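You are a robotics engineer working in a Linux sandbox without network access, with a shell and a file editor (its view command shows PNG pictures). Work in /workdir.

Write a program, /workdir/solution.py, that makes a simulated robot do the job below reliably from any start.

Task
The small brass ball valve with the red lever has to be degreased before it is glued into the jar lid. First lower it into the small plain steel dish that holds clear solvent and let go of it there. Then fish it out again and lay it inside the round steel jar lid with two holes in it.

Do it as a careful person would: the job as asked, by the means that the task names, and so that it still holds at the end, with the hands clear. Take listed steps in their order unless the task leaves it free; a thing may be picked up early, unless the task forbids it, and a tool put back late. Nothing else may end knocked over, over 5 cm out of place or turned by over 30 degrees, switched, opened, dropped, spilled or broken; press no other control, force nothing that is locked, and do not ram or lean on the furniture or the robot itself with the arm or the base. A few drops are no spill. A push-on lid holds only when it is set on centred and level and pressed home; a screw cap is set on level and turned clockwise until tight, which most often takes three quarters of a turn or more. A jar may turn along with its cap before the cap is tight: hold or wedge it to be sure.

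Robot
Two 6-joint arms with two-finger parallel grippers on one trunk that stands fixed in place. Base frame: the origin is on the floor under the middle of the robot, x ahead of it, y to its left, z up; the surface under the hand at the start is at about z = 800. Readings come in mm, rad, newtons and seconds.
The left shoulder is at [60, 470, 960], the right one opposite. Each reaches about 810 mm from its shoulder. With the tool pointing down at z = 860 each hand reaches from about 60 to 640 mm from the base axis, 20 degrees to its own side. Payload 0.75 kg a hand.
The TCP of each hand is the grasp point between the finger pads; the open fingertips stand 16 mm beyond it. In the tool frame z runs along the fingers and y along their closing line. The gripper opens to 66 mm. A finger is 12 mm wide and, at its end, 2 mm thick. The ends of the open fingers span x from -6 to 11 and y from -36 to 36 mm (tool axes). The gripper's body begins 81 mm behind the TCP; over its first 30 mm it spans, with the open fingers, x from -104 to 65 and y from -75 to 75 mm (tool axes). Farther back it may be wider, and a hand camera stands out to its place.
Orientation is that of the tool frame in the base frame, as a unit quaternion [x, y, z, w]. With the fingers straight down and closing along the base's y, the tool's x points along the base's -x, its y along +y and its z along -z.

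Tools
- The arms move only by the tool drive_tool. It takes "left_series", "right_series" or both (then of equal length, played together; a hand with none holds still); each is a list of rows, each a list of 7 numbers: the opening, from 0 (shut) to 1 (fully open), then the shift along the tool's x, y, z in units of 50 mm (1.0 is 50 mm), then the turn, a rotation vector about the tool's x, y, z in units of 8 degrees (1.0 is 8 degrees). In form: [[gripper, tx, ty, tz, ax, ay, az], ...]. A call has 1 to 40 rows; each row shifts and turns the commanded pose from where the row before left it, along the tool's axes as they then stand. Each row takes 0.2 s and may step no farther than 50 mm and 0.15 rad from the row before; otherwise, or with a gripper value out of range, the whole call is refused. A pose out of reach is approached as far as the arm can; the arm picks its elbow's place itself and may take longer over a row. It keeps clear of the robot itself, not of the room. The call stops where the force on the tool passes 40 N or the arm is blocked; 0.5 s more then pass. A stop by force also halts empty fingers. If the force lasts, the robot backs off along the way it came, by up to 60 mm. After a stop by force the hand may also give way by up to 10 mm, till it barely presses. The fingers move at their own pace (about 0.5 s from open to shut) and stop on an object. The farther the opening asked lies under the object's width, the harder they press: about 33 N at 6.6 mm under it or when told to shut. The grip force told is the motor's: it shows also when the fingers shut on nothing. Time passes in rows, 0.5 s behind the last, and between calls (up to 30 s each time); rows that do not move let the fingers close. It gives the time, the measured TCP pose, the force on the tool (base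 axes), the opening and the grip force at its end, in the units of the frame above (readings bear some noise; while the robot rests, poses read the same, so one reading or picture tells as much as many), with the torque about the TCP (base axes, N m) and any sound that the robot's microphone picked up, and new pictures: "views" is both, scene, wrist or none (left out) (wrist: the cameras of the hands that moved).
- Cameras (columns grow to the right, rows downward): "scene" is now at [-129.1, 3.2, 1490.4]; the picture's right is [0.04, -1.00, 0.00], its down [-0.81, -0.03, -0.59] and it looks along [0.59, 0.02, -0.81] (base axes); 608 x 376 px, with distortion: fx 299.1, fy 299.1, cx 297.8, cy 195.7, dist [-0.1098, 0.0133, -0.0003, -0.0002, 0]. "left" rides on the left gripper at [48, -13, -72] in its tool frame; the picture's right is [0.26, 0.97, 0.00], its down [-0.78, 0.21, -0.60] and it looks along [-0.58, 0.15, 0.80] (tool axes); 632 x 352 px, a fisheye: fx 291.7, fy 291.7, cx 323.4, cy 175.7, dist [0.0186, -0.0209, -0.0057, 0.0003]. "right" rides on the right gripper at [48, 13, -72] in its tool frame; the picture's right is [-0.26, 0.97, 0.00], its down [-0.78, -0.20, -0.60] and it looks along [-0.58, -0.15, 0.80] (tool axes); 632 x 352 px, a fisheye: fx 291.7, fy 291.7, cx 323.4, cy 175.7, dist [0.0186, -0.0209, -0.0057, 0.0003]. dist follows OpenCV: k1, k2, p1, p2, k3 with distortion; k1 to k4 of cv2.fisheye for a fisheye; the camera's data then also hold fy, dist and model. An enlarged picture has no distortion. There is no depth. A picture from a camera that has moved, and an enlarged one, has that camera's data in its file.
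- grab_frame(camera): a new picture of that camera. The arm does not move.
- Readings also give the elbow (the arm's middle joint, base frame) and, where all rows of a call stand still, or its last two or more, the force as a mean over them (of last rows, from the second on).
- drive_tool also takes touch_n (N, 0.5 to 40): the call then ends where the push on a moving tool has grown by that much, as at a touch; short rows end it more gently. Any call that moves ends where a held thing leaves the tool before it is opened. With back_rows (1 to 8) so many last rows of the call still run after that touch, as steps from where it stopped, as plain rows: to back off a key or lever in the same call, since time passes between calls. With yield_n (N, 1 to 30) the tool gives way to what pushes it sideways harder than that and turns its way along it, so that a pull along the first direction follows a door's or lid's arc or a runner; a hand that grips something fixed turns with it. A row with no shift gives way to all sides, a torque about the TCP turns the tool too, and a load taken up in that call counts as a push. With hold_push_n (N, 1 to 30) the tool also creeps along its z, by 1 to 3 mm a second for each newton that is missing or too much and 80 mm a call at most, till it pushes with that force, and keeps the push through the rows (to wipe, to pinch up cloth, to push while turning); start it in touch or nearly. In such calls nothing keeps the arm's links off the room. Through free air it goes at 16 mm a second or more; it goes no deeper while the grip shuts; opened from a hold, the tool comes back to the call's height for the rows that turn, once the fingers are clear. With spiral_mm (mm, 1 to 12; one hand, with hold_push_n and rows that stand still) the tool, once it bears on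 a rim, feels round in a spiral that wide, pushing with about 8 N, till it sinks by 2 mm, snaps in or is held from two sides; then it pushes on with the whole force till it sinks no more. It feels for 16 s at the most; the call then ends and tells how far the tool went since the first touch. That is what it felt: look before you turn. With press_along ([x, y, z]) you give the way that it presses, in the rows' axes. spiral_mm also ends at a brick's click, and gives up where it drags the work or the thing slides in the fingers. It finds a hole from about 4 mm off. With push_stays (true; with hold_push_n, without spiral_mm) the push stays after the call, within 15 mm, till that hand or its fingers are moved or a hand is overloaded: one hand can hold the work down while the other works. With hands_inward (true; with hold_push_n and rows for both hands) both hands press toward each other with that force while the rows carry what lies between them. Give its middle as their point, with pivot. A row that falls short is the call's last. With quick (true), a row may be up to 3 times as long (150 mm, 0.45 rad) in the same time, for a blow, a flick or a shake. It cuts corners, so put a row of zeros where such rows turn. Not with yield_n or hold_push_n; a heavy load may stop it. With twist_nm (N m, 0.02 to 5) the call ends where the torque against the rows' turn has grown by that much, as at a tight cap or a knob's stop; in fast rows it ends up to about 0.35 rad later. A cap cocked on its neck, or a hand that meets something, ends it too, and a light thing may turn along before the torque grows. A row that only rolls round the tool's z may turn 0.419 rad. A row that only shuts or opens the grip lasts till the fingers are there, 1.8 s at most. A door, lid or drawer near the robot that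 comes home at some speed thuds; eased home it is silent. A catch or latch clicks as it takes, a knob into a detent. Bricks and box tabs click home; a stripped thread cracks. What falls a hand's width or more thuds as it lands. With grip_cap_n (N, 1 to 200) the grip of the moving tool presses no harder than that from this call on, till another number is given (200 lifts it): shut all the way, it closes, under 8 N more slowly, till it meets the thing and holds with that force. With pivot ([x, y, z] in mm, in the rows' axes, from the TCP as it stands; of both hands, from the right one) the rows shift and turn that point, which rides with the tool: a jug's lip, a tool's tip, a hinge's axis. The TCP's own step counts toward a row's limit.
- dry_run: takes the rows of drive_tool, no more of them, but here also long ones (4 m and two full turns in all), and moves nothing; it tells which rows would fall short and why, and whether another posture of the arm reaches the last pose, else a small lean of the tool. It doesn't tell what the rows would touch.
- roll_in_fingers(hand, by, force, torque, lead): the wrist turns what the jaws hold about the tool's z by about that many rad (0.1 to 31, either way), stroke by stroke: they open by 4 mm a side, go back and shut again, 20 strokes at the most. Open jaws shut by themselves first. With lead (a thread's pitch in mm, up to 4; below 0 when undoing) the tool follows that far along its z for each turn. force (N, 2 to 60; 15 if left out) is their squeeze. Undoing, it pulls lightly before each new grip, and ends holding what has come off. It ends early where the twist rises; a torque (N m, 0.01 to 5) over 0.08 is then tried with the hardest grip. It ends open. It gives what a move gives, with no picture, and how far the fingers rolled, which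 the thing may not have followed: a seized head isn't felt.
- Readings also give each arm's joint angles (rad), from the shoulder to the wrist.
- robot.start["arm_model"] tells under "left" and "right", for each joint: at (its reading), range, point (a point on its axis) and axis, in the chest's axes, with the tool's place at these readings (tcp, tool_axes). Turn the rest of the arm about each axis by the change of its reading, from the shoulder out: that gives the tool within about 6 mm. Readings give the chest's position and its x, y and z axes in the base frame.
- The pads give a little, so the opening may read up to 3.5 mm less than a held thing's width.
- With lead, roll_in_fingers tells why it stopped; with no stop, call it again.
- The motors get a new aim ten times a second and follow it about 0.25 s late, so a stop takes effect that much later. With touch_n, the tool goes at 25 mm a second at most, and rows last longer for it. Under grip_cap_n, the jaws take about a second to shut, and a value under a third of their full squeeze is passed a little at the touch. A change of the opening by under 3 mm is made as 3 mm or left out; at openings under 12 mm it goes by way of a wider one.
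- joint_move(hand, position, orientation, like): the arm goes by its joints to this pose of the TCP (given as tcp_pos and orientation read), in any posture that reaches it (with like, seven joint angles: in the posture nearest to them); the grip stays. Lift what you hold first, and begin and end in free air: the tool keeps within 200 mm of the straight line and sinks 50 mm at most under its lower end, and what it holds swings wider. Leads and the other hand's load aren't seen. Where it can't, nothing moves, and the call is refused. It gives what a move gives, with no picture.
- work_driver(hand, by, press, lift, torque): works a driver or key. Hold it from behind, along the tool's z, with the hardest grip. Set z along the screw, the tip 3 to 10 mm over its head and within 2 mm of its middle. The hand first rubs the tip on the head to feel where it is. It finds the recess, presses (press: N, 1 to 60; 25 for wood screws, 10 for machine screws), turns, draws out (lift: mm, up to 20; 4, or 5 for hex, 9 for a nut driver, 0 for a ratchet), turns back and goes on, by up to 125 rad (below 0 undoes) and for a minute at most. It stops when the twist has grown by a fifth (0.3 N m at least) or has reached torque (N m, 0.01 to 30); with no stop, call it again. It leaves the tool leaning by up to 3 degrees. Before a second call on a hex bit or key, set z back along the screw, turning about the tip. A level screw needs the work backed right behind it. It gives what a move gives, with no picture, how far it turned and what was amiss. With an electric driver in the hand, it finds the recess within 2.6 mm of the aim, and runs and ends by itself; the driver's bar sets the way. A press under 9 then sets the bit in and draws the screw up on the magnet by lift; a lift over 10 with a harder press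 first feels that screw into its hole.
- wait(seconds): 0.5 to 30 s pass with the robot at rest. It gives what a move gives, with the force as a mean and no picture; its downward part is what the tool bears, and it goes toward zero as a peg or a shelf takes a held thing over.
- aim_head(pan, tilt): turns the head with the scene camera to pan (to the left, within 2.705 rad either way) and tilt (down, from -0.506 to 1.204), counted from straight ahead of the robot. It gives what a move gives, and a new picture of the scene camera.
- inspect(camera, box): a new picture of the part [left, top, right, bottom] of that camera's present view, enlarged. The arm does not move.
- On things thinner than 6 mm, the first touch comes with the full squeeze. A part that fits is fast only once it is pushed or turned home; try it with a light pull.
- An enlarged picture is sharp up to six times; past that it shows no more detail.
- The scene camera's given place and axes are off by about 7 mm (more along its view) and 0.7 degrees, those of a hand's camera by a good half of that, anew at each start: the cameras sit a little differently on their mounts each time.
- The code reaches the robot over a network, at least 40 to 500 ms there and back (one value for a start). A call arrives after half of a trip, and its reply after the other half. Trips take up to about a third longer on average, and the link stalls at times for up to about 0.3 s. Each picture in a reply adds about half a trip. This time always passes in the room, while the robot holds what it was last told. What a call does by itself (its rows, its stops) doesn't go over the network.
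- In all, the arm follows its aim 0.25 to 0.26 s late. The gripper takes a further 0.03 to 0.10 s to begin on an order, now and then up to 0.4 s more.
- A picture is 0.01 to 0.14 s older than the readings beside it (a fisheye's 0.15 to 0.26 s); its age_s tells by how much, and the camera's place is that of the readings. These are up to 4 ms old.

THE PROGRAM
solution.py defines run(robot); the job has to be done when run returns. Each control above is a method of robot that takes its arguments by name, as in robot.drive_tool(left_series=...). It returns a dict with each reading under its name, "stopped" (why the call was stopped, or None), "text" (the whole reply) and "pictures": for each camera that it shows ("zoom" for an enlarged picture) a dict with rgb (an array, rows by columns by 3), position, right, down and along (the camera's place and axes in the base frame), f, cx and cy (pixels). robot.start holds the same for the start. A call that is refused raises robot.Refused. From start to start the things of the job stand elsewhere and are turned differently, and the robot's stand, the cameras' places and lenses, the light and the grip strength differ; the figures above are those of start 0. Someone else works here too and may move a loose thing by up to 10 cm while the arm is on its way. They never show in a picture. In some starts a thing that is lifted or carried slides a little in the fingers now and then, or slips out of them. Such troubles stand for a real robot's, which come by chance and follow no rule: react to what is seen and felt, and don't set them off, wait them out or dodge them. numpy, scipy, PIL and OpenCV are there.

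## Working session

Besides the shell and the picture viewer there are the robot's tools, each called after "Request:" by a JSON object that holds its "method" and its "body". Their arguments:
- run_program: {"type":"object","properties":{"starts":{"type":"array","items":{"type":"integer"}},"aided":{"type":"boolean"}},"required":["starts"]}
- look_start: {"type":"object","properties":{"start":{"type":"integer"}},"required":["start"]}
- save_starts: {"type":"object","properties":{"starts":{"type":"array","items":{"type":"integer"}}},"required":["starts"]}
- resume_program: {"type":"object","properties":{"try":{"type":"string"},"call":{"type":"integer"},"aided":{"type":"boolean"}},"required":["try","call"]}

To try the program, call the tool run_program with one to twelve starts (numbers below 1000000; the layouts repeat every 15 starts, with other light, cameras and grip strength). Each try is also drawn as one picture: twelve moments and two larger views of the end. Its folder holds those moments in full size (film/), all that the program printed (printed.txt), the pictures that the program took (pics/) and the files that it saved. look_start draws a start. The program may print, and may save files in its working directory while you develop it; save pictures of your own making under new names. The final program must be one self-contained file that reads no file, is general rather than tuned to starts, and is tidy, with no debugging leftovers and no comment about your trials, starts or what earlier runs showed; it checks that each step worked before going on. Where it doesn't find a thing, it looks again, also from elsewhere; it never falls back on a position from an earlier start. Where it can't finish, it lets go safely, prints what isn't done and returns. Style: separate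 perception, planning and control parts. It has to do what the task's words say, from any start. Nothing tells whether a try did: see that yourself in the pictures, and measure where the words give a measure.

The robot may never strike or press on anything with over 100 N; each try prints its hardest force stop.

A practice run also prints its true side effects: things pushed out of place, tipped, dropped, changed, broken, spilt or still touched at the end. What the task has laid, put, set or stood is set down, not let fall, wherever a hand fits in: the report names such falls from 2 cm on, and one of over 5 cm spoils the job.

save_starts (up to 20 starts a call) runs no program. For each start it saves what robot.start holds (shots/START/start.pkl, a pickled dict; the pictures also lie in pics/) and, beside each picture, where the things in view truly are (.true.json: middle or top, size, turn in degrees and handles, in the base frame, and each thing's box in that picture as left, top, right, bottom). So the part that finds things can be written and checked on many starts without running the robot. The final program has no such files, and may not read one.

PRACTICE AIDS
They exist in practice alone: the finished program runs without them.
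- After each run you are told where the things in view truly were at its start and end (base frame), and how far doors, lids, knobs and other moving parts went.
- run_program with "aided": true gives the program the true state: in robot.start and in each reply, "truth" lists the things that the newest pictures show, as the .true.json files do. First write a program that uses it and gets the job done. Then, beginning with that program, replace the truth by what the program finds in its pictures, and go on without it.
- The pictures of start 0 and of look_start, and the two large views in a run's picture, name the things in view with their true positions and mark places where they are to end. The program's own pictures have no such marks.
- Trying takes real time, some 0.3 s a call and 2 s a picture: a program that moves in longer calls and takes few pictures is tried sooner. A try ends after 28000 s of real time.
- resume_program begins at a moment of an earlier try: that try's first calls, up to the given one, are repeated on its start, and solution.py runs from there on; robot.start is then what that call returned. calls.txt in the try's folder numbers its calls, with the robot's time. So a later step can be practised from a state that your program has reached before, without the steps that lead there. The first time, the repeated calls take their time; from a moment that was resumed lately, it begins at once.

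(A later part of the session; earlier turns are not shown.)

View /workdir/runs/012_start21/film.png

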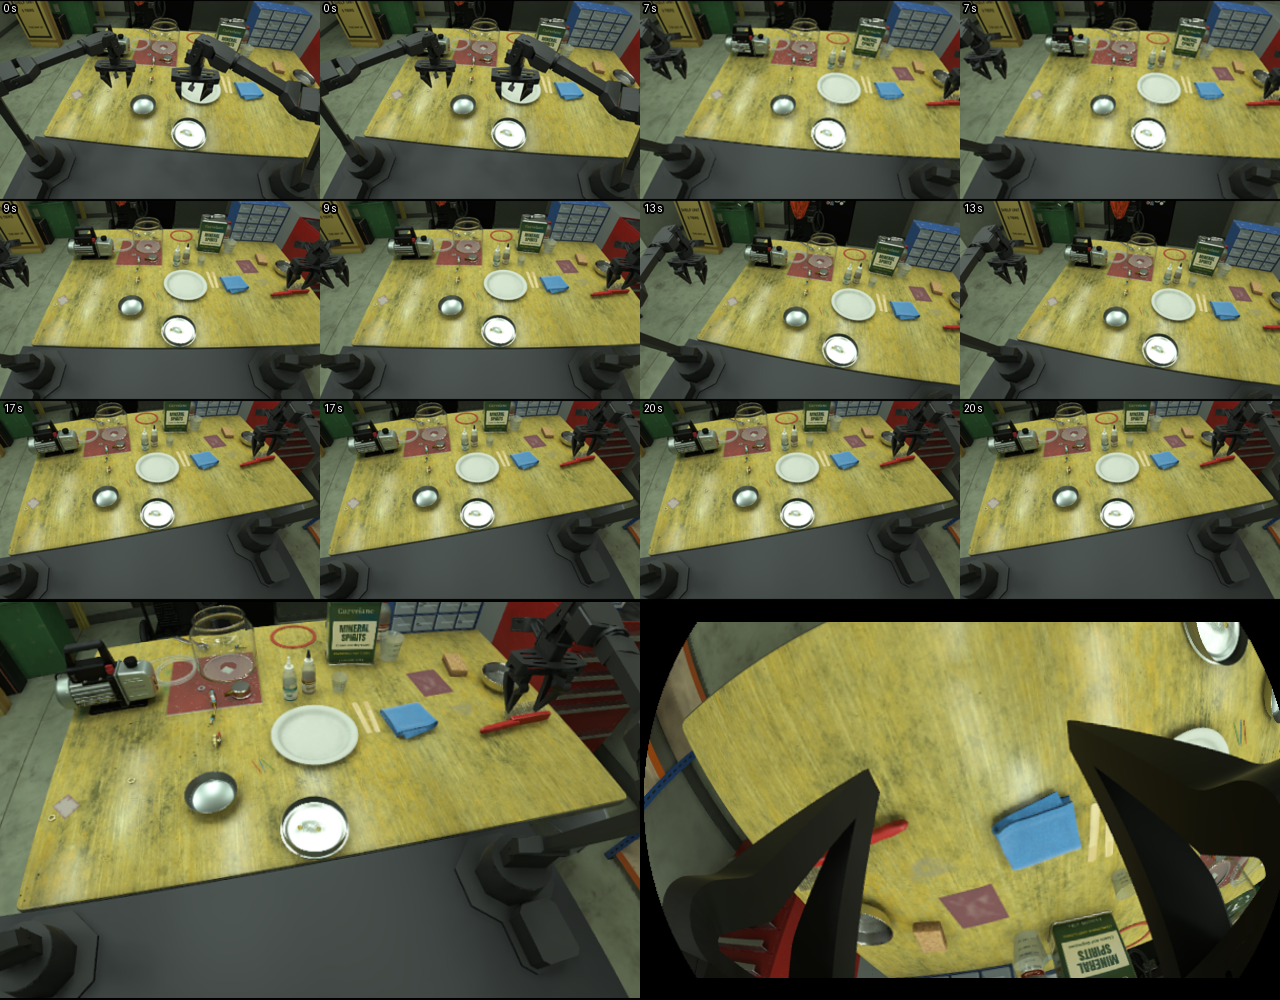

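```bash
cd /workdir && ls && wc -l src/* && cat src/a_head.py src/b_perc.py
```

```text
build.sh
pics
runs
shots
solution.py
src
start0
work
  126 src/a_head.py
  470 src/b_perc.py
  141 src/c_plan.py
  185 src/d_ctrl.py
  302 src/e_job.py
   52 src/z_dev.py
 1276 total
"""Degrease the brass ball valve in the solvent dish, then lay it in the jar lid.

The scene camera yields a top view of the bench, in which the dish, the lid and
the valve are found. The hand camera's pictures are matched to that top view,
which tells where the fingers truly are, whatever the joints read. Each thing is
looked at again just before the hand goes down to it.

Lengths are in mm and angles in rad. "Bench frame" is the frame of the top view.
"""
import itertools
from dataclasses import dataclass, replace

import cv2
import numpy as np
from scipy.optimize import least_squares
from scipy.spatial.transform import Rotation

BENCH_Z = 800.0
WORK_X = (150, 870)
WORK_Y = (-520, 520)
UP = np.array([0.0, 0.0, 1.0])

FULL_GAP = 66.0
TIP_Z = 16.0                # the fingertips stand this far beyond the TCP
TIP_HALF_WIDTH = 5.3
# Cross-sections of a finger: z, x from, x to, and y from, y to beyond half the gap.
FINGER_SECTIONS = ((16, -5.3, 5.3, 0, 2), (-28, -21, 15, 4, 21),
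                   (-44, -28, 26, 5, 26), (-56, -30, 26, 6, 27))

VALVE_RADIUS = 8.5
VALVE_ENDS = (-17.7, 22.0)  # along the bore, from the stem
STEM_LENGTH = 18.2          # from the bore's axis to the top of the nut
RIM_HEIGHT = 31.0           # of the dish and the lid
FLOORS = {"dish": 3.0, "lid": 1.5}      # their floors' heights over the bench


class Trouble(Exception):
    """A step cannot be finished."""


# ------------------------------------------------------------------ geometry

def turn(rotvec):
    return Rotation.from_rotvec(rotvec).as_matrix()


def rotvec(matrix):
    return Rotation.from_matrix(matrix).as_rotvec()


def heading(angle):
    return np.array([np.cos(angle), np.sin(angle), 0.0])


def wrap(angle):
    return (angle + np.pi) % (2 * np.pi) - np.pi


def flat_distance(a, b):
    return np.linalg.norm((np.asarray(a) - b)[..., :2], axis=-1)


@dataclass(frozen=True)
class Pose:
    """A place, and the axes of a frame as the columns of a matrix."""
    pos: np.ndarray
    axes: np.ndarray

    def apply(self, points):
        return np.asarray(points) @ self.axes.T + self.pos

    def then(self, local):
        return Pose(self.apply(local.pos), self.axes @ local.axes)

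    def inverse(self):
        return Pose(-self.pos @ self.axes, self.axes.T)

    def shifted(self, by):
        return Pose(self.pos + by, self.axes)


def finger_blocks(gap):
    """Both fingers as convex blocks of eight corners in the tool frame, tip first."""
    blocks = []
    for side in (-1, 1):
        rings = [[(x, side * (gap / 2 + y), z) for x, y in ((x0, y0), (x1, y0), (x1, y1), (x0, y1))]
                 for z, x0, x1, y0, y1 in FINGER_SECTIONS]
        blocks += [np.array(near + far, float) for near, far in zip(rings, rings[1:])]
    return blocks


@dataclass(frozen=True)
class Vessel:
    """The dish or the lid; its centre lies on the bench."""
    centre: np.ndarray
    radius: float
    floor: float = BENCH_Z

    def holds(self, point, margin=0.0):
        return flat_distance(point, self.centre) < self.radius - margin


def floor_under(point, vessels):
    return max([BENCH_Z] + [vessel.floor for vessel in vessels if vessel.holds(point)])


@dataclass(frozen=True)
class Valve:
    """The lying valve. Its centre is where the stem meets the bore, yaw points to
    the hexagon end, and at roll 0 the stem lies level and points to the right."""
    centre: np.ndarray
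    yaw: float
    roll: float
    score: float = 0.0

    @staticmethod
    def of(pose, floor):
        """The valve as it would lie if let go in this pose just over a floor."""
        return Valve(np.array([*pose.pos[:2], floor + VALVE_RADIUS]),
                     np.arctan2(pose.axes[1, 0], pose.axes[0, 0]), np.arctan2(pose.axes[2, 1], pose.axes[2, 2]))

    @property
    def pose(self):
        return Pose(self.centre, turn(UP * self.yaw) @ turn([self.roll, 0, 0]))


# ---------------------------------------------------------------- perception

@dataclass(frozen=True)
class View:
    """A picture with its camera; free marks the pixels that no finger covers."""
    rgb: np.ndarray
    free: np.ndarray
    pose: Pose
    focal: np.ndarray
    middle: np.ndarray
    model: str = None
    dist: np.ndarray = None

    @staticmethod
    def of(picture):
        axes = np.array([picture["right"], picture["down"], picture["along"]], float).T
        rgb = np.ascontiguousarray(picture["rgb"], np.uint8)
        return View(rgb, np.ones(rgb.shape[:2], np.uint8),
                    Pose(np.array(picture["position"], float), turn(rotvec(axes))),
                    np.array([picture["f"], picture.get("fy", picture["f"])], float),
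                    np.array([picture["cx"], picture["cy"]], float),
                    picture.get("model"), picture.get("dist"))

    def project(self, points):
        x, y, z = np.moveaxis(self.pose.inverse().apply(points), -1, 0)
        k = self.dist
        if self.model == "fisheye":
            r = np.hypot(x, y) + 1e-9
            t = np.minimum(np.arctan2(r, z), 1.4)
            gain = t * np.polyval([k[3], k[2], k[1], k[0], 1], t * t) / r
        else:
            gain = 1 / np.maximum(z, 1e-3)
            if self.model == "radial":
                gain *= np.polyval([k[4], k[1], k[0], 1], np.minimum((x * x + y * y) * gain ** 2, 2.5))
        return np.stack([x * gain, y * gain], -1) * self.focal + self.middle

    def rays(self, pixels):
        flat = (np.asarray(pixels, float).reshape(-1, 1, 2) - self.middle) / self.focal
        if self.model == "fisheye":
            flat = cv2.fisheye.undistortPoints(flat, np.eye(3), np.array(self.dist, float))
        elif self.model == "radial":
            flat = cv2.undistortPoints(flat, np.eye(3), np.array(self.dist, float))
        rays = np.c_[flat.reshape(-1, 2), np.ones(len(flat))] @ self.pose.axes.T
        return rays / np.linalg.norm(rays, axis=1, keepdims=True)

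    def sample(self, points):
        """The colours at a 2-D array of points, and which of these are in sight."""
        pixels = self.project(points).astype(np.float32)
        return (cv2.remap(self.rgb, pixels, None, cv2.INTER_LINEAR, borderMode=cv2.BORDER_REPLICATE),
                cv2.remap(self.free, pixels, None, cv2.INTER_NEAREST) > 0)

    def without(self, blocks):
        """The same view with convex blocks, given by their corners, and the lens's dark corners masked."""
        free = self.free.copy()
        for corners in blocks:
            outline = np.concatenate([np.linspace(a, b, 5) for a, b in itertools.combinations(corners, 2)])
            cv2.fillConvexPoly(free, cv2.convexHull(self.project(outline).astype(np.int32)), 0)
        if self.model == "fisheye":
            rows, cols = np.indices(free.shape)
            free[np.hypot(cols - self.middle[0], rows - self.middle[1]) > 1.06 * self.focal[0]] = 0
        return replace(self, free=cv2.erode(free, np.ones((7, 7), np.uint8)))


def hit_level(origin, rays, z):
    return origin + rays * ((z - origin[2]) / np.minimum(rays[:, 2], -1e-3))[:, None]


def level_grid(xs, ys, z):
    return np.stack(np.broadcast_arrays(xs[:, None], ys[None, :], z), -1).astype(np.float32)


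def masked_blur(image, mask, sigma):
    weight = mask.astype(np.float32) if image.ndim == 2 else mask.astype(np.float32)[..., None]
    total = np.maximum(cv2.GaussianBlur(weight, (0, 0), sigma), 1e-3).reshape(weight.shape)
    return cv2.GaussianBlur(image * weight, (0, 0), sigma) / total


def peak(scores):
    """The highest score's (row, column) to a fraction of a cell, and that score."""
    i, j = np.unravel_index(scores.argmax(), scores.shape)
    place = np.array([i, j], float)
    for axis, (line, k) in enumerate(((scores[:, j], i), (scores[i], j))):
        if 0 < k < len(line) - 1:
            place[axis] += 0.5 * (line[k - 1] - line[k + 1]) / (line[k - 1] - 2 * line[k] + line[k + 1] - 1e-9)
    return place, float(scores[i, j])


def yellowness(rgb):
    """Near 0 on steel, whether bright or dark, and well above it on the bench."""
    colour = cv2.GaussianBlur(rgb.astype(np.float32), (0, 0), 0.8)
    warm = colour[..., :2].mean(-1)
    return (warm - colour[..., 2]) / (warm + 25)


def redness(rgb):
    r, g, b = np.moveaxis(rgb.astype(np.float32), -1, 0)
    return (r - g - 0.6 * np.abs(g - b)) / (r + 30)


def grain(rgb, seen):
    """The bench's fine pattern, free of shading, and where bare bench is seen."""
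    bare = seen & (yellowness(rgb) > 0.12) & (redness(rgb) < 0.1) & (rgb[..., 1] > 40)
    bare = cv2.erode(bare.astype(np.uint8), np.ones((5, 5), np.uint8)) > 0
    light = np.log(rgb[..., :2].astype(np.float32).mean(-1) + 10)
    fine = (masked_blur(light, bare, 1.0) - masked_blur(light, bare, 5.0)) * bare
    return np.clip(fine / (np.sqrt(masked_blur(fine * fine, bare, 8.0)) + 0.006), -2.5, 2.5), bare


class BenchMap:
    """A top view of the bench's grain at 1 mm a pixel, to locate a camera by."""
    PATCH = 18
    LEAST_MATCHES = 25

    def __init__(self, views):
        self.views = views
        self.grid = level_grid(np.arange(*WORK_X), np.arange(*WORK_Y), BENCH_Z)
        layers = [grain(*view.sample(self.grid)) for view in views]
        count = sum(bare.astype(np.float32) for _, bare in layers)
        self.pattern = sum(fine for fine, _ in layers) / np.maximum(count, 1)
        self.known = count > 0

    def _matches(self, view, reach):
        """Rays of the view, in its own axes, and the map's points that they show."""
        rgb, seen = view.sample(self.grid)
        offset = self.grid - view.pose.pos.astype(np.float32)
        sharp = (offset ** 2).sum(-1) / np.abs(offset[..., 2]) < 2.2 * view.focal[0]
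        fine, bare = grain(rgb, seen & sharp)
        half, wide = self.PATCH, self.PATCH + reach
        usable = (cv2.blur(bare.astype(np.float32), (2 * half + 1,) * 2) > 0.8) & self.known
        pairs = []
        for i, j in np.argwhere(usable[wide:-wide:12, wide:-wide:12]) * 12 + wide:
            place, score = peak(cv2.matchTemplate(
                self.pattern[i - wide:i + wide + 1, j - wide:j + wide + 1],
                fine[i - half:i + half + 1, j - half:j + half + 1], cv2.TM_CCOEFF_NORMED))
            if score > 0.3 and np.abs(place - reach).max() < reach:
                pairs.append([self.grid[i, j], self.grid[i, j] + [*(place - reach), 0]])
        if len(pairs) < self.LEAST_MATCHES:
            return None
        expected, shown = np.swapaxes(np.array(pairs, float), 0, 1)
        _, agree = cv2.findHomography(expected[:, :2], shown[:, :2], cv2.RANSAC,
                                      1.5 + reach / 40, maxIters=5000)
        if agree is None or agree.sum() < max(self.LEAST_MATCHES, 0.2 * len(pairs)):
            return None
        agree = agree.ravel() > 0
        return view.pose.inverse().apply(expected[agree]), shown[agree]

    def _fit(self, view, rays, shown, free_tilt):
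        """The view's pose and, if freed, the scene camera's tilt that fit the matches."""
        eye = self.views[0].pose.pos

        def unpack(x):
            tilt = turn([*x[6:] / 700, 0]) if free_tilt else np.eye(3)
            return Pose(view.pose.pos + x[:3], turn(x[3:6] / 200) @ view.pose.axes), tilt

        def misfit(x):
            pose, tilt = unpack(x)
            apart = (hit_level(pose.pos, rays @ pose.axes.T, BENCH_Z)
                     - hit_level(eye, (shown - eye) @ tilt.T, BENCH_Z))
            return np.r_[apart[:, :2].ravel(), 0.02 * x[6:]]

        return unpack(least_squares(misfit, np.zeros(8 if free_tilt else 6), loss="soft_l1", f_scale=0.5).x)

    def locate(self, view, reaches=(20, 5)):
        """The view with its camera's true pose in the bench frame, or None."""
        for reach in reaches:
            matches = self._matches(view, reach)
            if matches is None:
                return None
            view = replace(view, pose=self._fit(view, *matches, False)[0])
        return view

    def scene_tilt(self, located):
        """The turn of the scene camera that makes the map agree best with a located view."""
        matches = self._matches(located, 4)
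        return np.eye(3) if matches is None else self._fit(located, *matches, True)[1]


def camera_mount(view, tool, gap):
    """Where the hand camera truly sits in the tool frame, from the two fingertips
    in an enlarged picture of the bare bench; None if they are not plain to see."""
    mount = tool.inverse().then(view.pose)
    view = replace(view, pose=mount)
    grey = cv2.GaussianBlur(view.rgb[..., :2].mean(-1).astype(np.float32), (0, 0), 0.7)
    corners, rays = [], []
    for side in (-1, 1):
        corner = np.array([TIP_HALF_WIDTH, side * (gap / 2 + 0.4), TIP_Z])
        pixel, beyond, aside = view.project(corner + [[0, 0, 0], [0.6, -side, 0.6], [0, 13, 0]])
        rows, cols = np.indices(grey.shape)
        window = np.hypot(cols - pixel[0], rows - pixel[1]) < np.linalg.norm(aside - pixel)
        if not window.any():
            return None
        dark = window & (grey < np.percentile(grey[window], [2, 70]) @ [0.6, 0.4])
        count, labels, stats, _ = cv2.connectedComponentsWithStats(dark.astype(np.uint8))
        if count < 2:
            return None
        finger = np.argwhere(labels == 1 + stats[1:, cv2.CC_STAT_AREA].argmax())[:, ::-1]
        corners.append(corner)
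        rays.append(view.rays(finger[np.argsort(finger @ (beyond - pixel))[-3:]].mean(0))[0])
    fit = least_squares(lambda pos: np.cross(np.array(corners) - pos, rays).ravel(), mount.pos)
    if np.abs(fit.fun).max() > 1.5 or np.linalg.norm(fit.x - mount.pos) > 22:
        return None
    return Pose(fit.x, mount.axes)


def yellow_top_view(views, xs, ys, z):
    """The yellowness on a level, merged from the views, and where it is seen."""
    grid = level_grid(xs, ys, z)
    samples = [view.sample(grid) for view in views]
    count = sum(seen.astype(np.float32) for _, seen in samples)
    return sum(yellowness(rgb) * seen for rgb, seen in samples) / np.maximum(count, 1), count > 0


def fit_rim(views, guess):
    """Fits a rim to the edge between steel inside and bench outside.

    Returns the vessel, the share of its rim that is in sight, and the share of
    that part at which the edge is there."""
    angles = np.linspace(0, 2 * np.pi, 120, endpoint=False)
    spokes = np.stack([np.cos(angles), np.sin(angles), 0 * angles], -1)
    steps = np.arange(-9, 9.1, 0.5)
    points = (guess.centre + UP * RIM_HEIGHT + spokes[:, None] * (guess.radius + steps)[None, :, None])
    rise, in_sight = np.zeros((len(angles), len(steps) - 8)), np.zeros(len(angles), bool)
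    for view in views:
        rgb, seen = view.sample(points)
        yellow = cv2.blur(yellowness(rgb), (4, 1))
        fresh = seen.all(1) & ~in_sight
        rise[fresh] = (yellow[:, 7:-1] - yellow[:, 2:-6])[fresh]
        in_sight |= fresh
    edge = rise.max(1) > 0.07
    if edge.sum() < 12:
        return guess, in_sight.mean(), 0.0
    rim = (guess.centre + spokes * (guess.radius + steps[4:-4][rise.argmax(1)])[:, None])[edge]

    fit = least_squares(lambda x: flat_distance(rim, [*x[:2], 0]) - x[2], [*guess.centre[:2], guess.radius],
                        loss="cauchy", f_scale=1.0)
    vessel = replace(guess, centre=np.array([*fit.x[:2], BENCH_Z]), radius=fit.x[2])
    return vessel, in_sight.mean(), (np.abs(fit.fun) < 2.0).sum() / in_sight.sum()


def rim_candidates(views, xs, ys, radii, most):
    """The places on a 2 mm grid where a grey disc of one of the radii stands out most."""
    yellow, seen = yellow_top_view(views, xs, ys, BENCH_Z + RIM_HEIGHT)
    slopes = [cv2.Sobel(yellow, cv2.CV_32F, dx, 1 - dx, scale=0.25) for dx in (0, 1)]
    sure = cv2.erode(seen.astype(np.uint8), np.ones((5, 5), np.uint8))
    slopes = [slope * sure / (np.hypot(*slopes) + 0.06) for slope in slopes]
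    scores = []
    for radius in radii:
        span = np.arange(-int(radius / 2) - 4, int(radius / 2) + 5) * 2.0
        spokes = np.meshgrid(span, span, indexing="ij")
        distance = np.hypot(*spokes) + 1e-6
        ring = np.exp(-0.5 * ((distance - radius) / 2) ** 2)
        scores.append(sum(cv2.filter2D(slope, -1, ring / ring.sum() * spoke / distance,
                                       borderType=cv2.BORDER_CONSTANT)
                          for slope, spoke in zip(slopes, spokes)))
    scores, found = np.array(scores), []
    for _ in range(most):
        k, i, j = np.unravel_index(scores.argmax(), scores.shape)
        found.append(Vessel(np.array([xs[i], ys[j], BENCH_Z]), float(radii[k])))
        scores[:, max(i - 20, 0):i + 21, max(j - 20, 0):j + 21] = -1
    return found


def count_holes(views, vessel):
    """How many round spots of bench show through the vessel's floor."""
    span = np.arange(-0.62 * vessel.radius, 0.62 * vessel.radius, 0.5)
    yellow, seen = yellow_top_view(views, vessel.centre[0] + span, vessel.centre[1] + span, BENCH_Z)
    floor = seen & (np.hypot(span[:, None], span[None, :]) < 0.62 * vessel.radius)
    if not floor.any():
        return 0
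    spots = floor & (yellow > np.median(yellow[floor]) + 0.15)
    stats = cv2.connectedComponentsWithStats(spots.astype(np.uint8))[2][1:]
    return sum(14 < width < 44 and 14 < height < 44 and area > 0.55 * width * height
               for _, _, width, height, area in stats)


def find_vessels(views):
    """The dish and the lid, by name, as far as they are seen: the lid has holes,
    and the dish is the smallest of the plain vessels."""
    xs, ys = np.arange(*WORK_X, 2.0), np.arange(*WORK_Y, 2.0)
    found = {}
    for guess in rim_candidates(views, xs, ys, np.arange(52, 90, 2), 5):
        vessel, in_sight, support = fit_rim(views, guess)
        if in_sight < 0.6 or support < 0.55:
            continue
        if count_holes(views, vessel) == 2:
            found.setdefault("lid", vessel)
        elif "dish" not in found or vessel.radius < found["dish"].radius:
            found["dish"] = vessel
    return {name: replace(vessel, floor=BENCH_Z + FLOORS[name]) for name, vessel in found.items()}


def refind_vessel(views, vessel, reach):
    """The vessel's present place within reach of its last one, or None."""
    span = np.arange(-reach - vessel.radius - 10, reach + vessel.radius + 10, 2.0)
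    guesses = rim_candidates(views, vessel.centre[0] + span, vessel.centre[1] + span, [vessel.radius], 3)
    good = []
    for guess in [vessel] + guesses:
        found, in_sight, support = fit_rim(views, replace(vessel, centre=guess.centre))
        moved = flat_distance(found.centre, vessel.centre)
        least_in_sight, least_support = (0.2, 0.5) if moved < 6 else (0.33, 0.6)
        if (moved < reach and abs(found.radius - vessel.radius) < 4.5
                and in_sight > least_in_sight and support > least_support):
            good.append((in_sight * support, replace(vessel, centre=found.centre)))
    return max(good, key=lambda pair: pair[0])[1] if good else None


def prism(start, end, across, radii, sides, material):
    """A convex part: its middle, material, faces and their outward normals."""
    start, end, across = (np.array(v, float) for v in (start, end, across))
    along = (end - start) / np.linalg.norm(end - start)
    angles = np.linspace(0, 2 * np.pi, sides, endpoint=False) + (np.pi / 4 if sides == 4 else 0)
    ring = (np.outer(np.cos(angles), across) * radii[0]
            + np.outer(np.sin(angles), np.cross(along, across)) * radii[1])
    faces = [start + ring, end + ring]
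    faces += [np.array([start + a, start + b, end + b, end + a]) for a, b in zip(ring, np.roll(ring, -1, 0))]
    normals = np.cross(np.roll(ring, -1, 0) - ring, along)
    normals = np.vstack([-along, along, normals / np.linalg.norm(normals, axis=1, keepdims=True)])
    return (start + end) / 2, material, faces, normals


class ValveModel:
    """Draws the valve as a camera would see it, and fits that drawing to a picture."""
    SCALE = 1.6             # pixels a mm
    HALF = 58               # half the drawing's width in pixels
    WIDE = 130              # half the width of the picture's part that it is laid on
    LEVER = np.array([np.cos(0.42), 0, np.sin(0.42)])
    GRIP = LEVER * 20.2 + [0, -14.2, 0]
    BRASS, STEEL, RED, BORE = (1.0, 0.9, 0.42), (0.75, 0.75, 0.72), (0.85, 0.14, 0.16), (0.3, 0.2, 0.05)

    def __init__(self):
        x, y, _ = np.eye(3)
        plate = -14.2 * y
        self.parts = [
            prism(VALVE_ENDS[0] * x, -6.2 * x, y, (6.7, 6.7), 14, self.BRASS),
            prism(-6.2 * x, 13 * x, y, (8.4, 8.4), 14, self.BRASS),
            prism(13 * x, VALVE_ENDS[1] * x, y, (9.8, 9.8), 6, self.BRASS),
            prism((VALVE_ENDS[0] - 0.1) * x, VALVE_ENDS[0] * x, y, (4.6, 4.6), 10, self.BORE),
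            prism(VALVE_ENDS[1] * x, (VALVE_ENDS[1] + 0.1) * x, y, (5.7, 5.7), 10, self.BORE),
            prism(-7.5 * y, -12.5 * y, x, (4.8, 4.8), 10, self.BRASS),
            prism(plate - 6 * self.LEVER, plate + 12.5 * self.LEVER, y, (0.9, 6.2), 4, self.STEEL),
            prism(-14.8 * y, -STEM_LENGTH * y, x, (4.1, 4.1), 6, self.STEEL),
            prism(plate + 12.5 * self.LEVER, plate + 28 * self.LEVER, y, (3.6, 5.0), 10, self.RED)]
        self.corners = np.vstack([np.vstack(faces[:2]) for _, _, faces, _ in self.parts])
        self.box = np.array(list(itertools.product(*zip(self.corners.min(0), self.corners.max(0)))))

    def resting_rolls(self):
        """The rolls at which neither the lever nor the nut would be under the floor."""
        return [roll for roll in np.radians(np.arange(-180, 180, 30))
                if (self.corners @ turn([roll, 0, 0])[2]).min() > -VALVE_RADIUS - 3]

    def _draw(self, valve, lens, corner, ground):
        """The valve over its shadow, in the part of the lens's picture that begins at corner."""
        size, pose = 2 * self.HALF + 1, valve.pose

        def pixels(points):
            return ((lens.project(points) - corner) * 16).astype(np.int32)

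        shade = np.zeros((size, size), np.float32)
        for _, _, faces, _ in self.parts[:3] + self.parts[5:8]:
            foot = pose.apply(np.vstack(faces[:2]))
            foot[:, 2] = valve.centre[2] - VALVE_RADIUS
            cv2.fillConvexPoly(shade, cv2.convexHull(pixels(foot)), 0.7, shift=4)
        image = ((1 - cv2.GaussianBlur(shade, (0, 0), 3 * self.SCALE))[..., None] * ground).astype(np.uint8)
        eye = pose.inverse().apply(lens.pose.pos)
        for middle, material, faces, normals in sorted(self.parts, key=lambda p: -np.linalg.norm(p[0] - eye)):
            sight = (middle - eye) / np.linalg.norm(middle - eye)
            facing, upward = normals @ sight, normals @ pose.axes[2]
            if material == self.RED:
                light = 120 + 60 * upward
            else:
                light = 75 + 130 * np.clip(sight @ pose.axes[2] - 2 * facing * upward, 0, 1) ** 2
            outlines = np.split(pixels(pose.apply(np.vstack(faces))), np.cumsum([len(f) for f in faces]))
            for k in np.flatnonzero(facing < 0):
                cv2.fillConvexPoly(image, outlines[k], [c * light[k] for c in material], cv2.LINE_AA, shift=4)
        return image

    def _features(self, rgb, seen):
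        light = np.log(rgb.astype(np.float32).mean(-1) + 20)
        layers = np.dstack([light, 1.2 * np.maximum(redness(rgb), 0), 1.2 * yellowness(rgb)])
        return (masked_blur(layers, seen, 1.0) - masked_blur(layers, seen, 6.0)) * seen[..., None]

    def _matcher(self, view, target):
        """A function that shifts a valve near target to where its drawing matches best."""
        eye = view.pose.pos
        distance = np.linalg.norm(target - eye)
        along = (target - eye) / distance
        right = np.cross(along, UP + [1e-3, 0, 0])
        right /= np.linalg.norm(right)
        down = np.cross(along, right)
        span = np.arange(-self.WIDE, self.WIDE + 1) / self.SCALE
        rgb, seen = view.sample(target + span[None, :, None] * right + span[:, None, None] * down)
        lens = View(rgb, seen, Pose(eye, np.array([right, down, along]).T),
                    np.full(2, distance * self.SCALE), np.full(2, self.WIDE))
        near = seen & (np.hypot(span[:, None], span[None, :]) < 40)
        ground = np.median(rgb[near], 0) if near.any() else np.ones(3)
        ground *= min((190 if yellowness(ground[None, None]) < 0.2 else 105) / ground.mean(), 1)
        shown = self._features(rgb, seen)

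        def match(valve, slack):
            middle = lens.project(valve.centre)
            left, top = corner = np.rint(middle).astype(int) - self.HALF
            size = 2 * self.HALF + 1
            if corner.min() < slack or corner.max() + size + slack > len(span):
                return replace(valve, score=0.0)
            drawn = self._features(self._draw(valve, lens, corner, ground), np.ones((size, size), bool))
            window = shown[top - slack:top + size + slack, left - slack:left + size + slack]
            place, product = peak(cv2.matchTemplate(window, drawn, cv2.TM_CCORR))
            i, j = np.rint(place).astype(int)
            covered = cv2.GaussianBlur((drawn ** 2).sum(-1), (0, 0), 2.0) > 0.004
            score = product / np.sqrt((drawn ** 2).sum() * (window[i:i + size, j:j + size][covered] ** 2).sum() + 1e-9)
            centre = hit_level(eye, lens.rays(middle + place[::-1] - slack), valve.centre[2])[0]
            return replace(valve, centre=centre, score=float(score))

        return match

    def _refine(self, match, valve, steps):
        for step in steps:
            turns = ((0, 0), (-1, 0), (1, 0), (0, -1.5), (0, 1.5))
            valve = max((match(replace(valve, yaw=wrap(valve.yaw + step * i), roll=wrap(valve.roll + step * j)), 4)
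                         for i, j in turns), key=lambda fit: fit.score)
        return valve

    def track(self, view, valve):
        """The best fit close to a known pose."""
        match = self._matcher(view, valve.centre)
        return self._refine(match, match(valve, 12), (0.14, 0.14, 0.07, 0.07, 0.03, 0.03))

    def fit(self, view, grip_ray, floor_z):
        """The valve that best explains a red spot seen along grip_ray."""
        eye, z = view.pose.pos, floor_z + VALVE_RADIUS
        match = self._matcher(view, hit_level(eye, grip_ray[None], z + 8)[0])
        fits = []
        for yaw, roll in itertools.product(np.radians(np.arange(0, 360, 15)), self.resting_rolls()):
            arm = Valve(np.zeros(3), yaw, roll).pose.apply(self.GRIP)
            fits.append(match(Valve(hit_level(eye, grip_ray[None], z + arm[2])[0] - arm, yaw, roll), 6))
        fits = [self._refine(match, fit, (0.14, 0.07)) for fit in sorted(fits, key=lambda fit: -fit.score)[:5]]
        return self.track(view, max(fits, key=lambda fit: fit.score))


def red_spots(view):
    """The rays to all red spots over the work area that have the size of the lever's grip."""
    red = (redness(cv2.GaussianBlur(view.rgb, (0, 0), 0.7)) > 0.17) & (view.free > 0)
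    count, labels, stats, middles = cv2.connectedComponentsWithStats(red.astype(np.uint8))
    rays = []
    for k in range(1, count):
        ray = view.rays(middles[k])
        place = hit_level(view.pose.pos, ray, BENCH_Z + 2 * VALVE_RADIUS)[0]
        pixel = np.linalg.norm(place - view.pose.pos) / view.focal[0]
        if (WORK_X[0] < place[0] < WORK_X[1] and WORK_Y[0] < place[1] < WORK_Y[1]
                and 20 < stats[k, cv2.CC_STAT_AREA] * pixel ** 2 < 330 and stats[k, 2:4].max() * pixel < 28):
            rays.append(ray[0])
    return rays


def find_valve(views, vessels, model, last=None):
    """The best fitting valve in the views, or None. Less is asked of one that lies as it last did."""
    fits = []
    for view in views:
        for ray in red_spots(view):
            place = hit_level(view.pose.pos, ray[None], BENCH_Z + 2 * VALVE_RADIUS)[0]
            fits.append(model.fit(view, ray, floor_under(place, vessels)))
        if last is not None:
            fits.append(model.track(view, last))
    best = max(fits, key=lambda fit: fit.score, default=None)
    if best is None:
        return None
    unmoved = last and flat_distance(best.centre, last.centre) < 4 and abs(wrap(best.yaw - last.yaw)) < 0.2
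    return best if best.score > (0.38 if unmoved else 0.47) else None
```

```bash
cd /workdir && cat src/c_plan.py src/d_ctrl.py
```

```text
# ------------------------------------------------------------------ planning

TIP_CLEARANCE = 2.2         # of the fingertips over the floor while they grip
WALL_CLEARANCE = 7.0


@dataclass(frozen=True)
class Stance:
    """A pose of the hand, given by the point between its fingertips, the heading
    towards which the fingers lean, and that lean; with the gap of the open fingers."""
    tip: np.ndarray
    yaw: float
    lean: float
    gap: float

    @property
    def pose(self):
        axes = turn(UP * self.yaw) @ turn([0, -self.lean, 0]) @ np.diag([-1.0, 1.0, -1.0])
        return Pose(self.tip - TIP_Z * axes[:, 2], axes)

    @property
    def height(self):
        return self.tip[2] - BENCH_Z

    def at_height(self, height):
        """The stance moved along its fingers till their tips are that high over the bench."""
        along = self.pose.axes[:, 2]
        return replace(self, tip=self.tip + along * (height - self.height) / along[2])

    def in_line_with(self, other):
        """Whether the other stance is reached by a move along the fingers, or nearly."""
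        return (flat_distance(self.at_height(other.height).tip, other.tip) < 13
                and abs(wrap(self.yaw - other.yaw)) < 0.3 and abs(self.lean - other.lean) < 0.2)


@dataclass(frozen=True)
class Grasp:
    """A stance to grip in, the width to expect, and the gripped valve in the tool frame."""
    stance: Stance
    width: float
    held: Pose


def hand_outline(gap):
    """Points along the fingers' edges, the camera and the rail, in the tool frame."""
    edges = [np.linspace(block[:4], block[4:], 9).reshape(-1, 3) for block in finger_blocks(gap)]
    camera = [(x, y, z) for x, z in ((42, -80), (48, -76), (54, -72), (60, -78), (65, -84))
              for y in range(-26, 27, 13)]
    rail = [(x, y, -73) for x in (-25, 16) for y in range(-76, 77, 8)]
    return np.vstack(edges + [camera, rail])


def crowding(points, vessels):
    """By how much the points come nearer to a vessel's wall than they should."""
    over = np.maximum(points[:, 2] - BENCH_Z - RIM_HEIGHT, 0)
    gaps = [np.hypot(flat_distance(points, v.centre) - v.radius, over).min() for v in vessels]
    return max(WALL_CLEARANCE - min(gaps, default=np.inf), 0.0)


def cheapest(options, extra_cost):
    """The best of the (cost, option) pairs, once a costly-to-reckon extra is added."""
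    best, least = None, np.inf
    for cost, option in sorted(options, key=lambda pair: pair[0]):
        if cost >= least:
            break
        total = cost + extra_cost(option)
        if total < least:
            best, least = option, total
    return best


def pointing_at(place, yaw, height, gap, strain):
    """The most upright stance at that height whose fingers point at the place, or None."""
    stances = [Stance(place, yaw, lean, gap).at_height(height) for lean in np.radians(np.arange(15, 56, 5))]
    return cheapest([(4 * stance.lean, stance) for stance in stances], strain)


def plan_grasp(valve, vessels, strain, best_lean):
    """Grips across body and stem, which puts no turning load on the lever; failing
    that, end to end. The hand keeps near best_lean, as far as its reach allows."""
    along = heading(valve.yaw)
    right = np.cross(along, UP)
    nut = STEM_LENGTH * np.cos(valve.roll)
    sides = [-VALVE_RADIUS, VALVE_RADIUS, nut + 4 * np.sign(nut) * abs(np.sin(valve.roll))]
    across = (valve.centre + along + right * (min(sides) + max(sides)) / 2, np.ptp(sides))
    endwise = (valve.centre + along * np.mean(VALVE_ENDS) - right * np.sign(nut), np.ptp(VALVE_ENDS))
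    floor = floor_under(valve.centre, vessels)
    options = []
    for quarter, skew, lean, slack in itertools.product(
            range(4), np.radians([0, 4, -4, 8, -8, 12, -12, 20, -20, 30, -30]),
            np.radians(np.arange(5, 54, 2.0)), (20, 11)):
        middle, width = endwise if quarter % 2 else across
        square = valve.yaw + quarter * np.pi / 2
        rise = TIP_CLEARANCE + TIP_HALF_WIDTH * np.sin(lean)
        tip = middle + heading(square + skew) * (VALVE_RADIUS - rise) * np.tan(lean)
        stance = Stance(np.array([tip[0], tip[1], floor + rise]), wrap(square + skew), lean, width + slack)
        over_lever = quarter % 2 and heading(square) @ right * nut < 0
        cost = ((skew / 0.2) ** 2 + max(lean - 0.65, 0) / 0.12 + 3 * abs(lean - best_lean) + (20 - slack) / 5
                + 5 * (quarter % 2) + 6 * over_lever)
        options.append((cost, (stance, width, middle, skew)))

    def hindrance(option):
        stance = option[0]
        return strain(stance) + 2 * crowding(stance.pose.apply(hand_outline(stance.gap)), vessels)

    best = cheapest(options, hindrance)
    if best is None:
        raise Trouble("the valve lies out of reach")
    stance, width, middle, skew = best
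    squared = replace(valve, centre=middle + turn(UP * skew) @ (valve.centre - middle), yaw=valve.yaw + skew)
    return Grasp(stance, width, stance.pose.inverse().then(squared.pose))


def plan_release(grasp, valve_corners, target, vessels, strain):
    """The stance in which the held valve rests on the target's floor, near its middle."""
    body = grasp.held.apply(valve_corners)
    gap = grasp.width + 16
    outline = np.vstack([hand_outline(gap), body])
    options = [(abs(swing) + abs(ease) / 0.08 + abs(ahead) / 12, (swing, ease, ahead))
               for swing, ease, ahead in itertools.product(
                   np.radians(np.arange(-120, 121, 10)), np.radians(np.arange(-30, 25, 2.0)), (0, 10, -12, -24))
               if grasp.stance.lean + ease >= 0]

    def stance_of(option):
        swing, ease, ahead = option
        stance = Stance(np.zeros(3), wrap(grasp.stance.yaw + swing), grasp.stance.lean + ease, gap)
        points = stance.pose.apply(body)
        tip = target.centre + heading(stance.yaw) * ahead - (points.min(0) + points.max(0)) / 2
        lowest = stance.pose.apply(outline)[:, 2].min()
        return replace(stance, tip=np.array([tip[0], tip[1], target.floor - lowest]))

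    def hindrance(option):
        stance = stance_of(option)
        return strain(stance) + 3 * crowding(stance.pose.apply(outline), vessels)

    best = cheapest(options, hindrance)
    if best is None:
        raise Trouble("the place for the valve is out of reach")
    return stance_of(best)


# ------------------------------------------------------------------- control

class Arm:
    """One arm, moved in the bench frame by way of what its camera last told of it."""

    def __init__(self, robot, side):
        self.robot, self.side, self.reading = robot, side, robot.start
        model = robot.start["arm_model"][side]
        _, shoulder, _, elbow, _, wrist, _ = np.array(model["point"], float)
        self.shoulder = shoulder + robot.start["chest position"]
        self.span = np.linalg.norm(elbow - shoulder) + np.linalg.norm(wrist - elbow)
        self.hand_length = np.linalg.norm(wrist - model["tcp"])
        self.command = self.read_pose
        self.gap_command = self.gap
        self.offset, self.skew = np.zeros(3), np.eye(3)
        self.mount = self.read_pose.inverse().then(View.of(robot.start["pictures"][side]).pose)

    @property
    def read_pose(self):
        return Pose(np.array(self.reading[self.side + "_tcp_pos"], float),
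                    Rotation.from_quat(self.reading[self.side + "_orientation"]).as_matrix())

    @property
    def tool(self):
        """The best estimate of the tool's true pose."""
        read = self.read_pose
        return Pose(read.pos + self.offset, self.skew @ read.axes)

    @property
    def gap(self):
        return self.reading[self.side + "_finger_gap"]

    @property
    def stance(self):
        tool = self.tool
        yaw = np.arctan2(-tool.axes[0, 1], tool.axes[1, 1])
        lean = np.arctan2(tool.axes[:, 2] @ heading(yaw), -tool.axes[2, 2])
        return Stance(tool.apply([0, 0, TIP_Z]), yaw, lean, self.gap)

    @property
    def height(self):
        return self.stance.height

    def bearing(self, point):
        return np.arctan2(point[1] - self.shoulder[1], point[0] - self.shoulder[0])

    def as_read(self, pose):
        return Pose(pose.pos - self.offset, self.skew.T @ pose.axes)

    def wrist(self, pose):
        return pose.apply([0, 0, -self.hand_length])

    def strain(self, stance):
        """A cost that grows as the elbow straightens, like friction and sag; infinite out of reach."""
        wrist = self.wrist(self.as_read(stance.pose))
        reserve = self.span - np.linalg.norm(wrist - self.shoulder)
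        if reserve < 8 or flat_distance(wrist, self.shoulder) < 190 or abs(wrap(stance.yaw - self.bearing(wrist))) > 2:
            return np.inf
        return max(34 - reserve, 0) / 5

    def correct(self, camera_pose):
        """Learns the readings' error from the true pose of the hand camera."""
        true, read = camera_pose.then(self.mount.inverse()), self.read_pose
        self.offset, self.skew = true.pos - read.pos, true.axes @ read.axes.T

    def _play(self, rows, picture=False):
        """Plays rows; False if they were stopped, which leaves the command at the reading."""
        for first in range(0, len(rows), 40):
            last = first + 40 >= len(rows)
            self.reading = self.robot.drive_tool(**{self.side + "_series": rows[first:first + 40]},
                                                 views="wrist" if picture and last else "none")
            if self.reading["stopped"]:
                self.command = self.read_pose
                return False
        return True

    def _still(self, gap):
        return [float(np.clip(gap / FULL_GAP, 0, 1)), 0.0, 0.0, 0.0, 0.0, 0.0, 0.0]

    def drive(self, command, step, picture=False):
        """Takes the command along a straight line, easing in and out, at step mm a row."""
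        start, shift = self.command, command.pos - self.command.pos
        swing = rotvec(start.axes.T @ command.axes)
        count = int(np.ceil(max(np.linalg.norm(shift) / step, np.linalg.norm(swing) / 0.08, 1)))
        marks = (1 - np.cos(np.linspace(0, np.pi, count + 1))) / 2
        rows = [[self._still(self.gap_command)[0],
                 *(shift * (b - a) @ start.axes @ turn(swing * a) / 50).tolist(),
                 *(swing * (b - a) / np.radians(8)).tolist()] for a, b in zip(marks, marks[1:])]
        self.command = command
        return self._play(rows + [self._still(self.gap_command)] * (2 if picture else 1), picture)

    def move(self, stance, step=18, picture=False):
        return self.drive(self.as_read(stance.pose), step, picture)

    def rise(self, height):
        """Draws the hand back along its fingers till their tips are that high over the bench.

        The shoulder sticks longest, so it is set going alone first; else the
        fingertips would drag over the floor."""
        start = self.height
        for _ in range(6):
            if self.height > min(start + 4, height - 3):
                break
            swing = turn(0.025 * np.cross(heading(self.bearing(self.wrist(self.command))), UP))
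            self.drive(Pose(self.shoulder - swing @ self.shoulder, swing).then(self.command), 6)
        for _ in range(5):
            if self.height > height - 3:
                return
            along = self.command.axes[:, 2]
            self.drive(self.command.shifted(along * (height - self.height) / along[2]), 10)
        raise Trouble("the hand does not come up")

    def lower(self, stance):
        """Ends a descent at a stance, or where the hand comes to rest on something
        before it. Returns by how much it stays too high."""
        lag = self.command.pos - self.read_pose.pos
        free = self.drive(self.as_read(stance.at_height(stance.height + 1).pose).shifted(lag), 4)
        for _ in range(4):
            before = self.height
            step = min(before - stance.height, 3.5)
            if not free or step < 1.2:
                break
            free = self.drive(self.command.shifted(-UP * step), 4) and before - self.height > 0.3 * step
        return self.height - stance.height

    def set_gap(self, gap, stages=1):
        gaps = np.linspace(self.gap, gap, stages + 1)[1:]
        self.gap_command = gap
        self._play([self._still(stage) for stage in gaps] + [self._still(gap)] * 2)

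    def wait(self, seconds):
        self.reading = self.robot.wait(seconds=seconds)

    def view(self, box=None):
        """The hand camera's present picture, or an enlarged part, posed in the bench frame."""
        if box is not None:
            picture = self.robot.inspect(camera=self.side, box=box)["pictures"]["zoom"]
        else:
            picture = (self.reading.get("pictures") or {}).get(self.side)
            picture = picture or self.robot.grab_frame(camera=self.side)["pictures"][self.side]
        view = View.of(picture)
        axes = self.skew @ view.pose.axes
        return replace(view, pose=Pose(self.tool.apply(self.mount.pos), axes))

    def park(self):
        """Takes the hand up and aside, out of the scene camera's way."""
        aside = self.shoulder + [240, np.sign(self.shoulder[1]) * 50, 125]
        for _ in range(3):
            if flat_distance(self.stance.tip, aside) < 30:
                return
            self.rise(90)
            self.move(Stance(aside, 0.0, 0.0, FULL_GAP), step=28)


class Head:
    """The scene camera, which looks at the bench in enlarged tiles."""
    TILE = np.array([0.40, 0.25])   # in focal lengths

    def __init__(self, robot):
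        self.robot = robot
        self.tilt_error = np.eye(3)
        self.wide = None

    def aim(self, pan, tilt):
        self.wide = View.of(self.robot.aim_head(pan=pan, tilt=tilt)["pictures"]["scene"])

    def levelled(self, view):
        return replace(view, pose=Pose(view.pose.pos, self.tilt_error @ view.pose.axes))

    def tiles(self, x_range, y_range):
        """Enlarged views that cover this part of the bench."""
        pixels = self.wide.project(level_grid(np.linspace(*x_range, 25), np.linspace(*y_range, 25), BENCH_Z))
        size, limit = self.TILE * self.wide.focal, np.array(self.wide.rgb.shape[1::-1])
        pixels = np.clip(pixels.reshape(-1, 2), 1, limit - 1)
        low = np.minimum(pixels.min(0), limit - size)
        spare = np.maximum(pixels.max(0) - low - size, 0)
        counts = np.ceil(spare / (0.88 * size)).astype(int) + 1
        views = []
        for corner in itertools.product(*(np.linspace(a, a + b, n) for a, b, n in zip(low, spare, counts))):
            if ((pixels >= corner) & (pixels <= corner + size)).all(1).sum() > 12:
                box = [int(v) for v in (*corner, *(corner + size))]
                views.append(self.levelled(View.of(self.robot.inspect(camera="scene", box=box)["pictures"]["zoom"])))
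        return views
```

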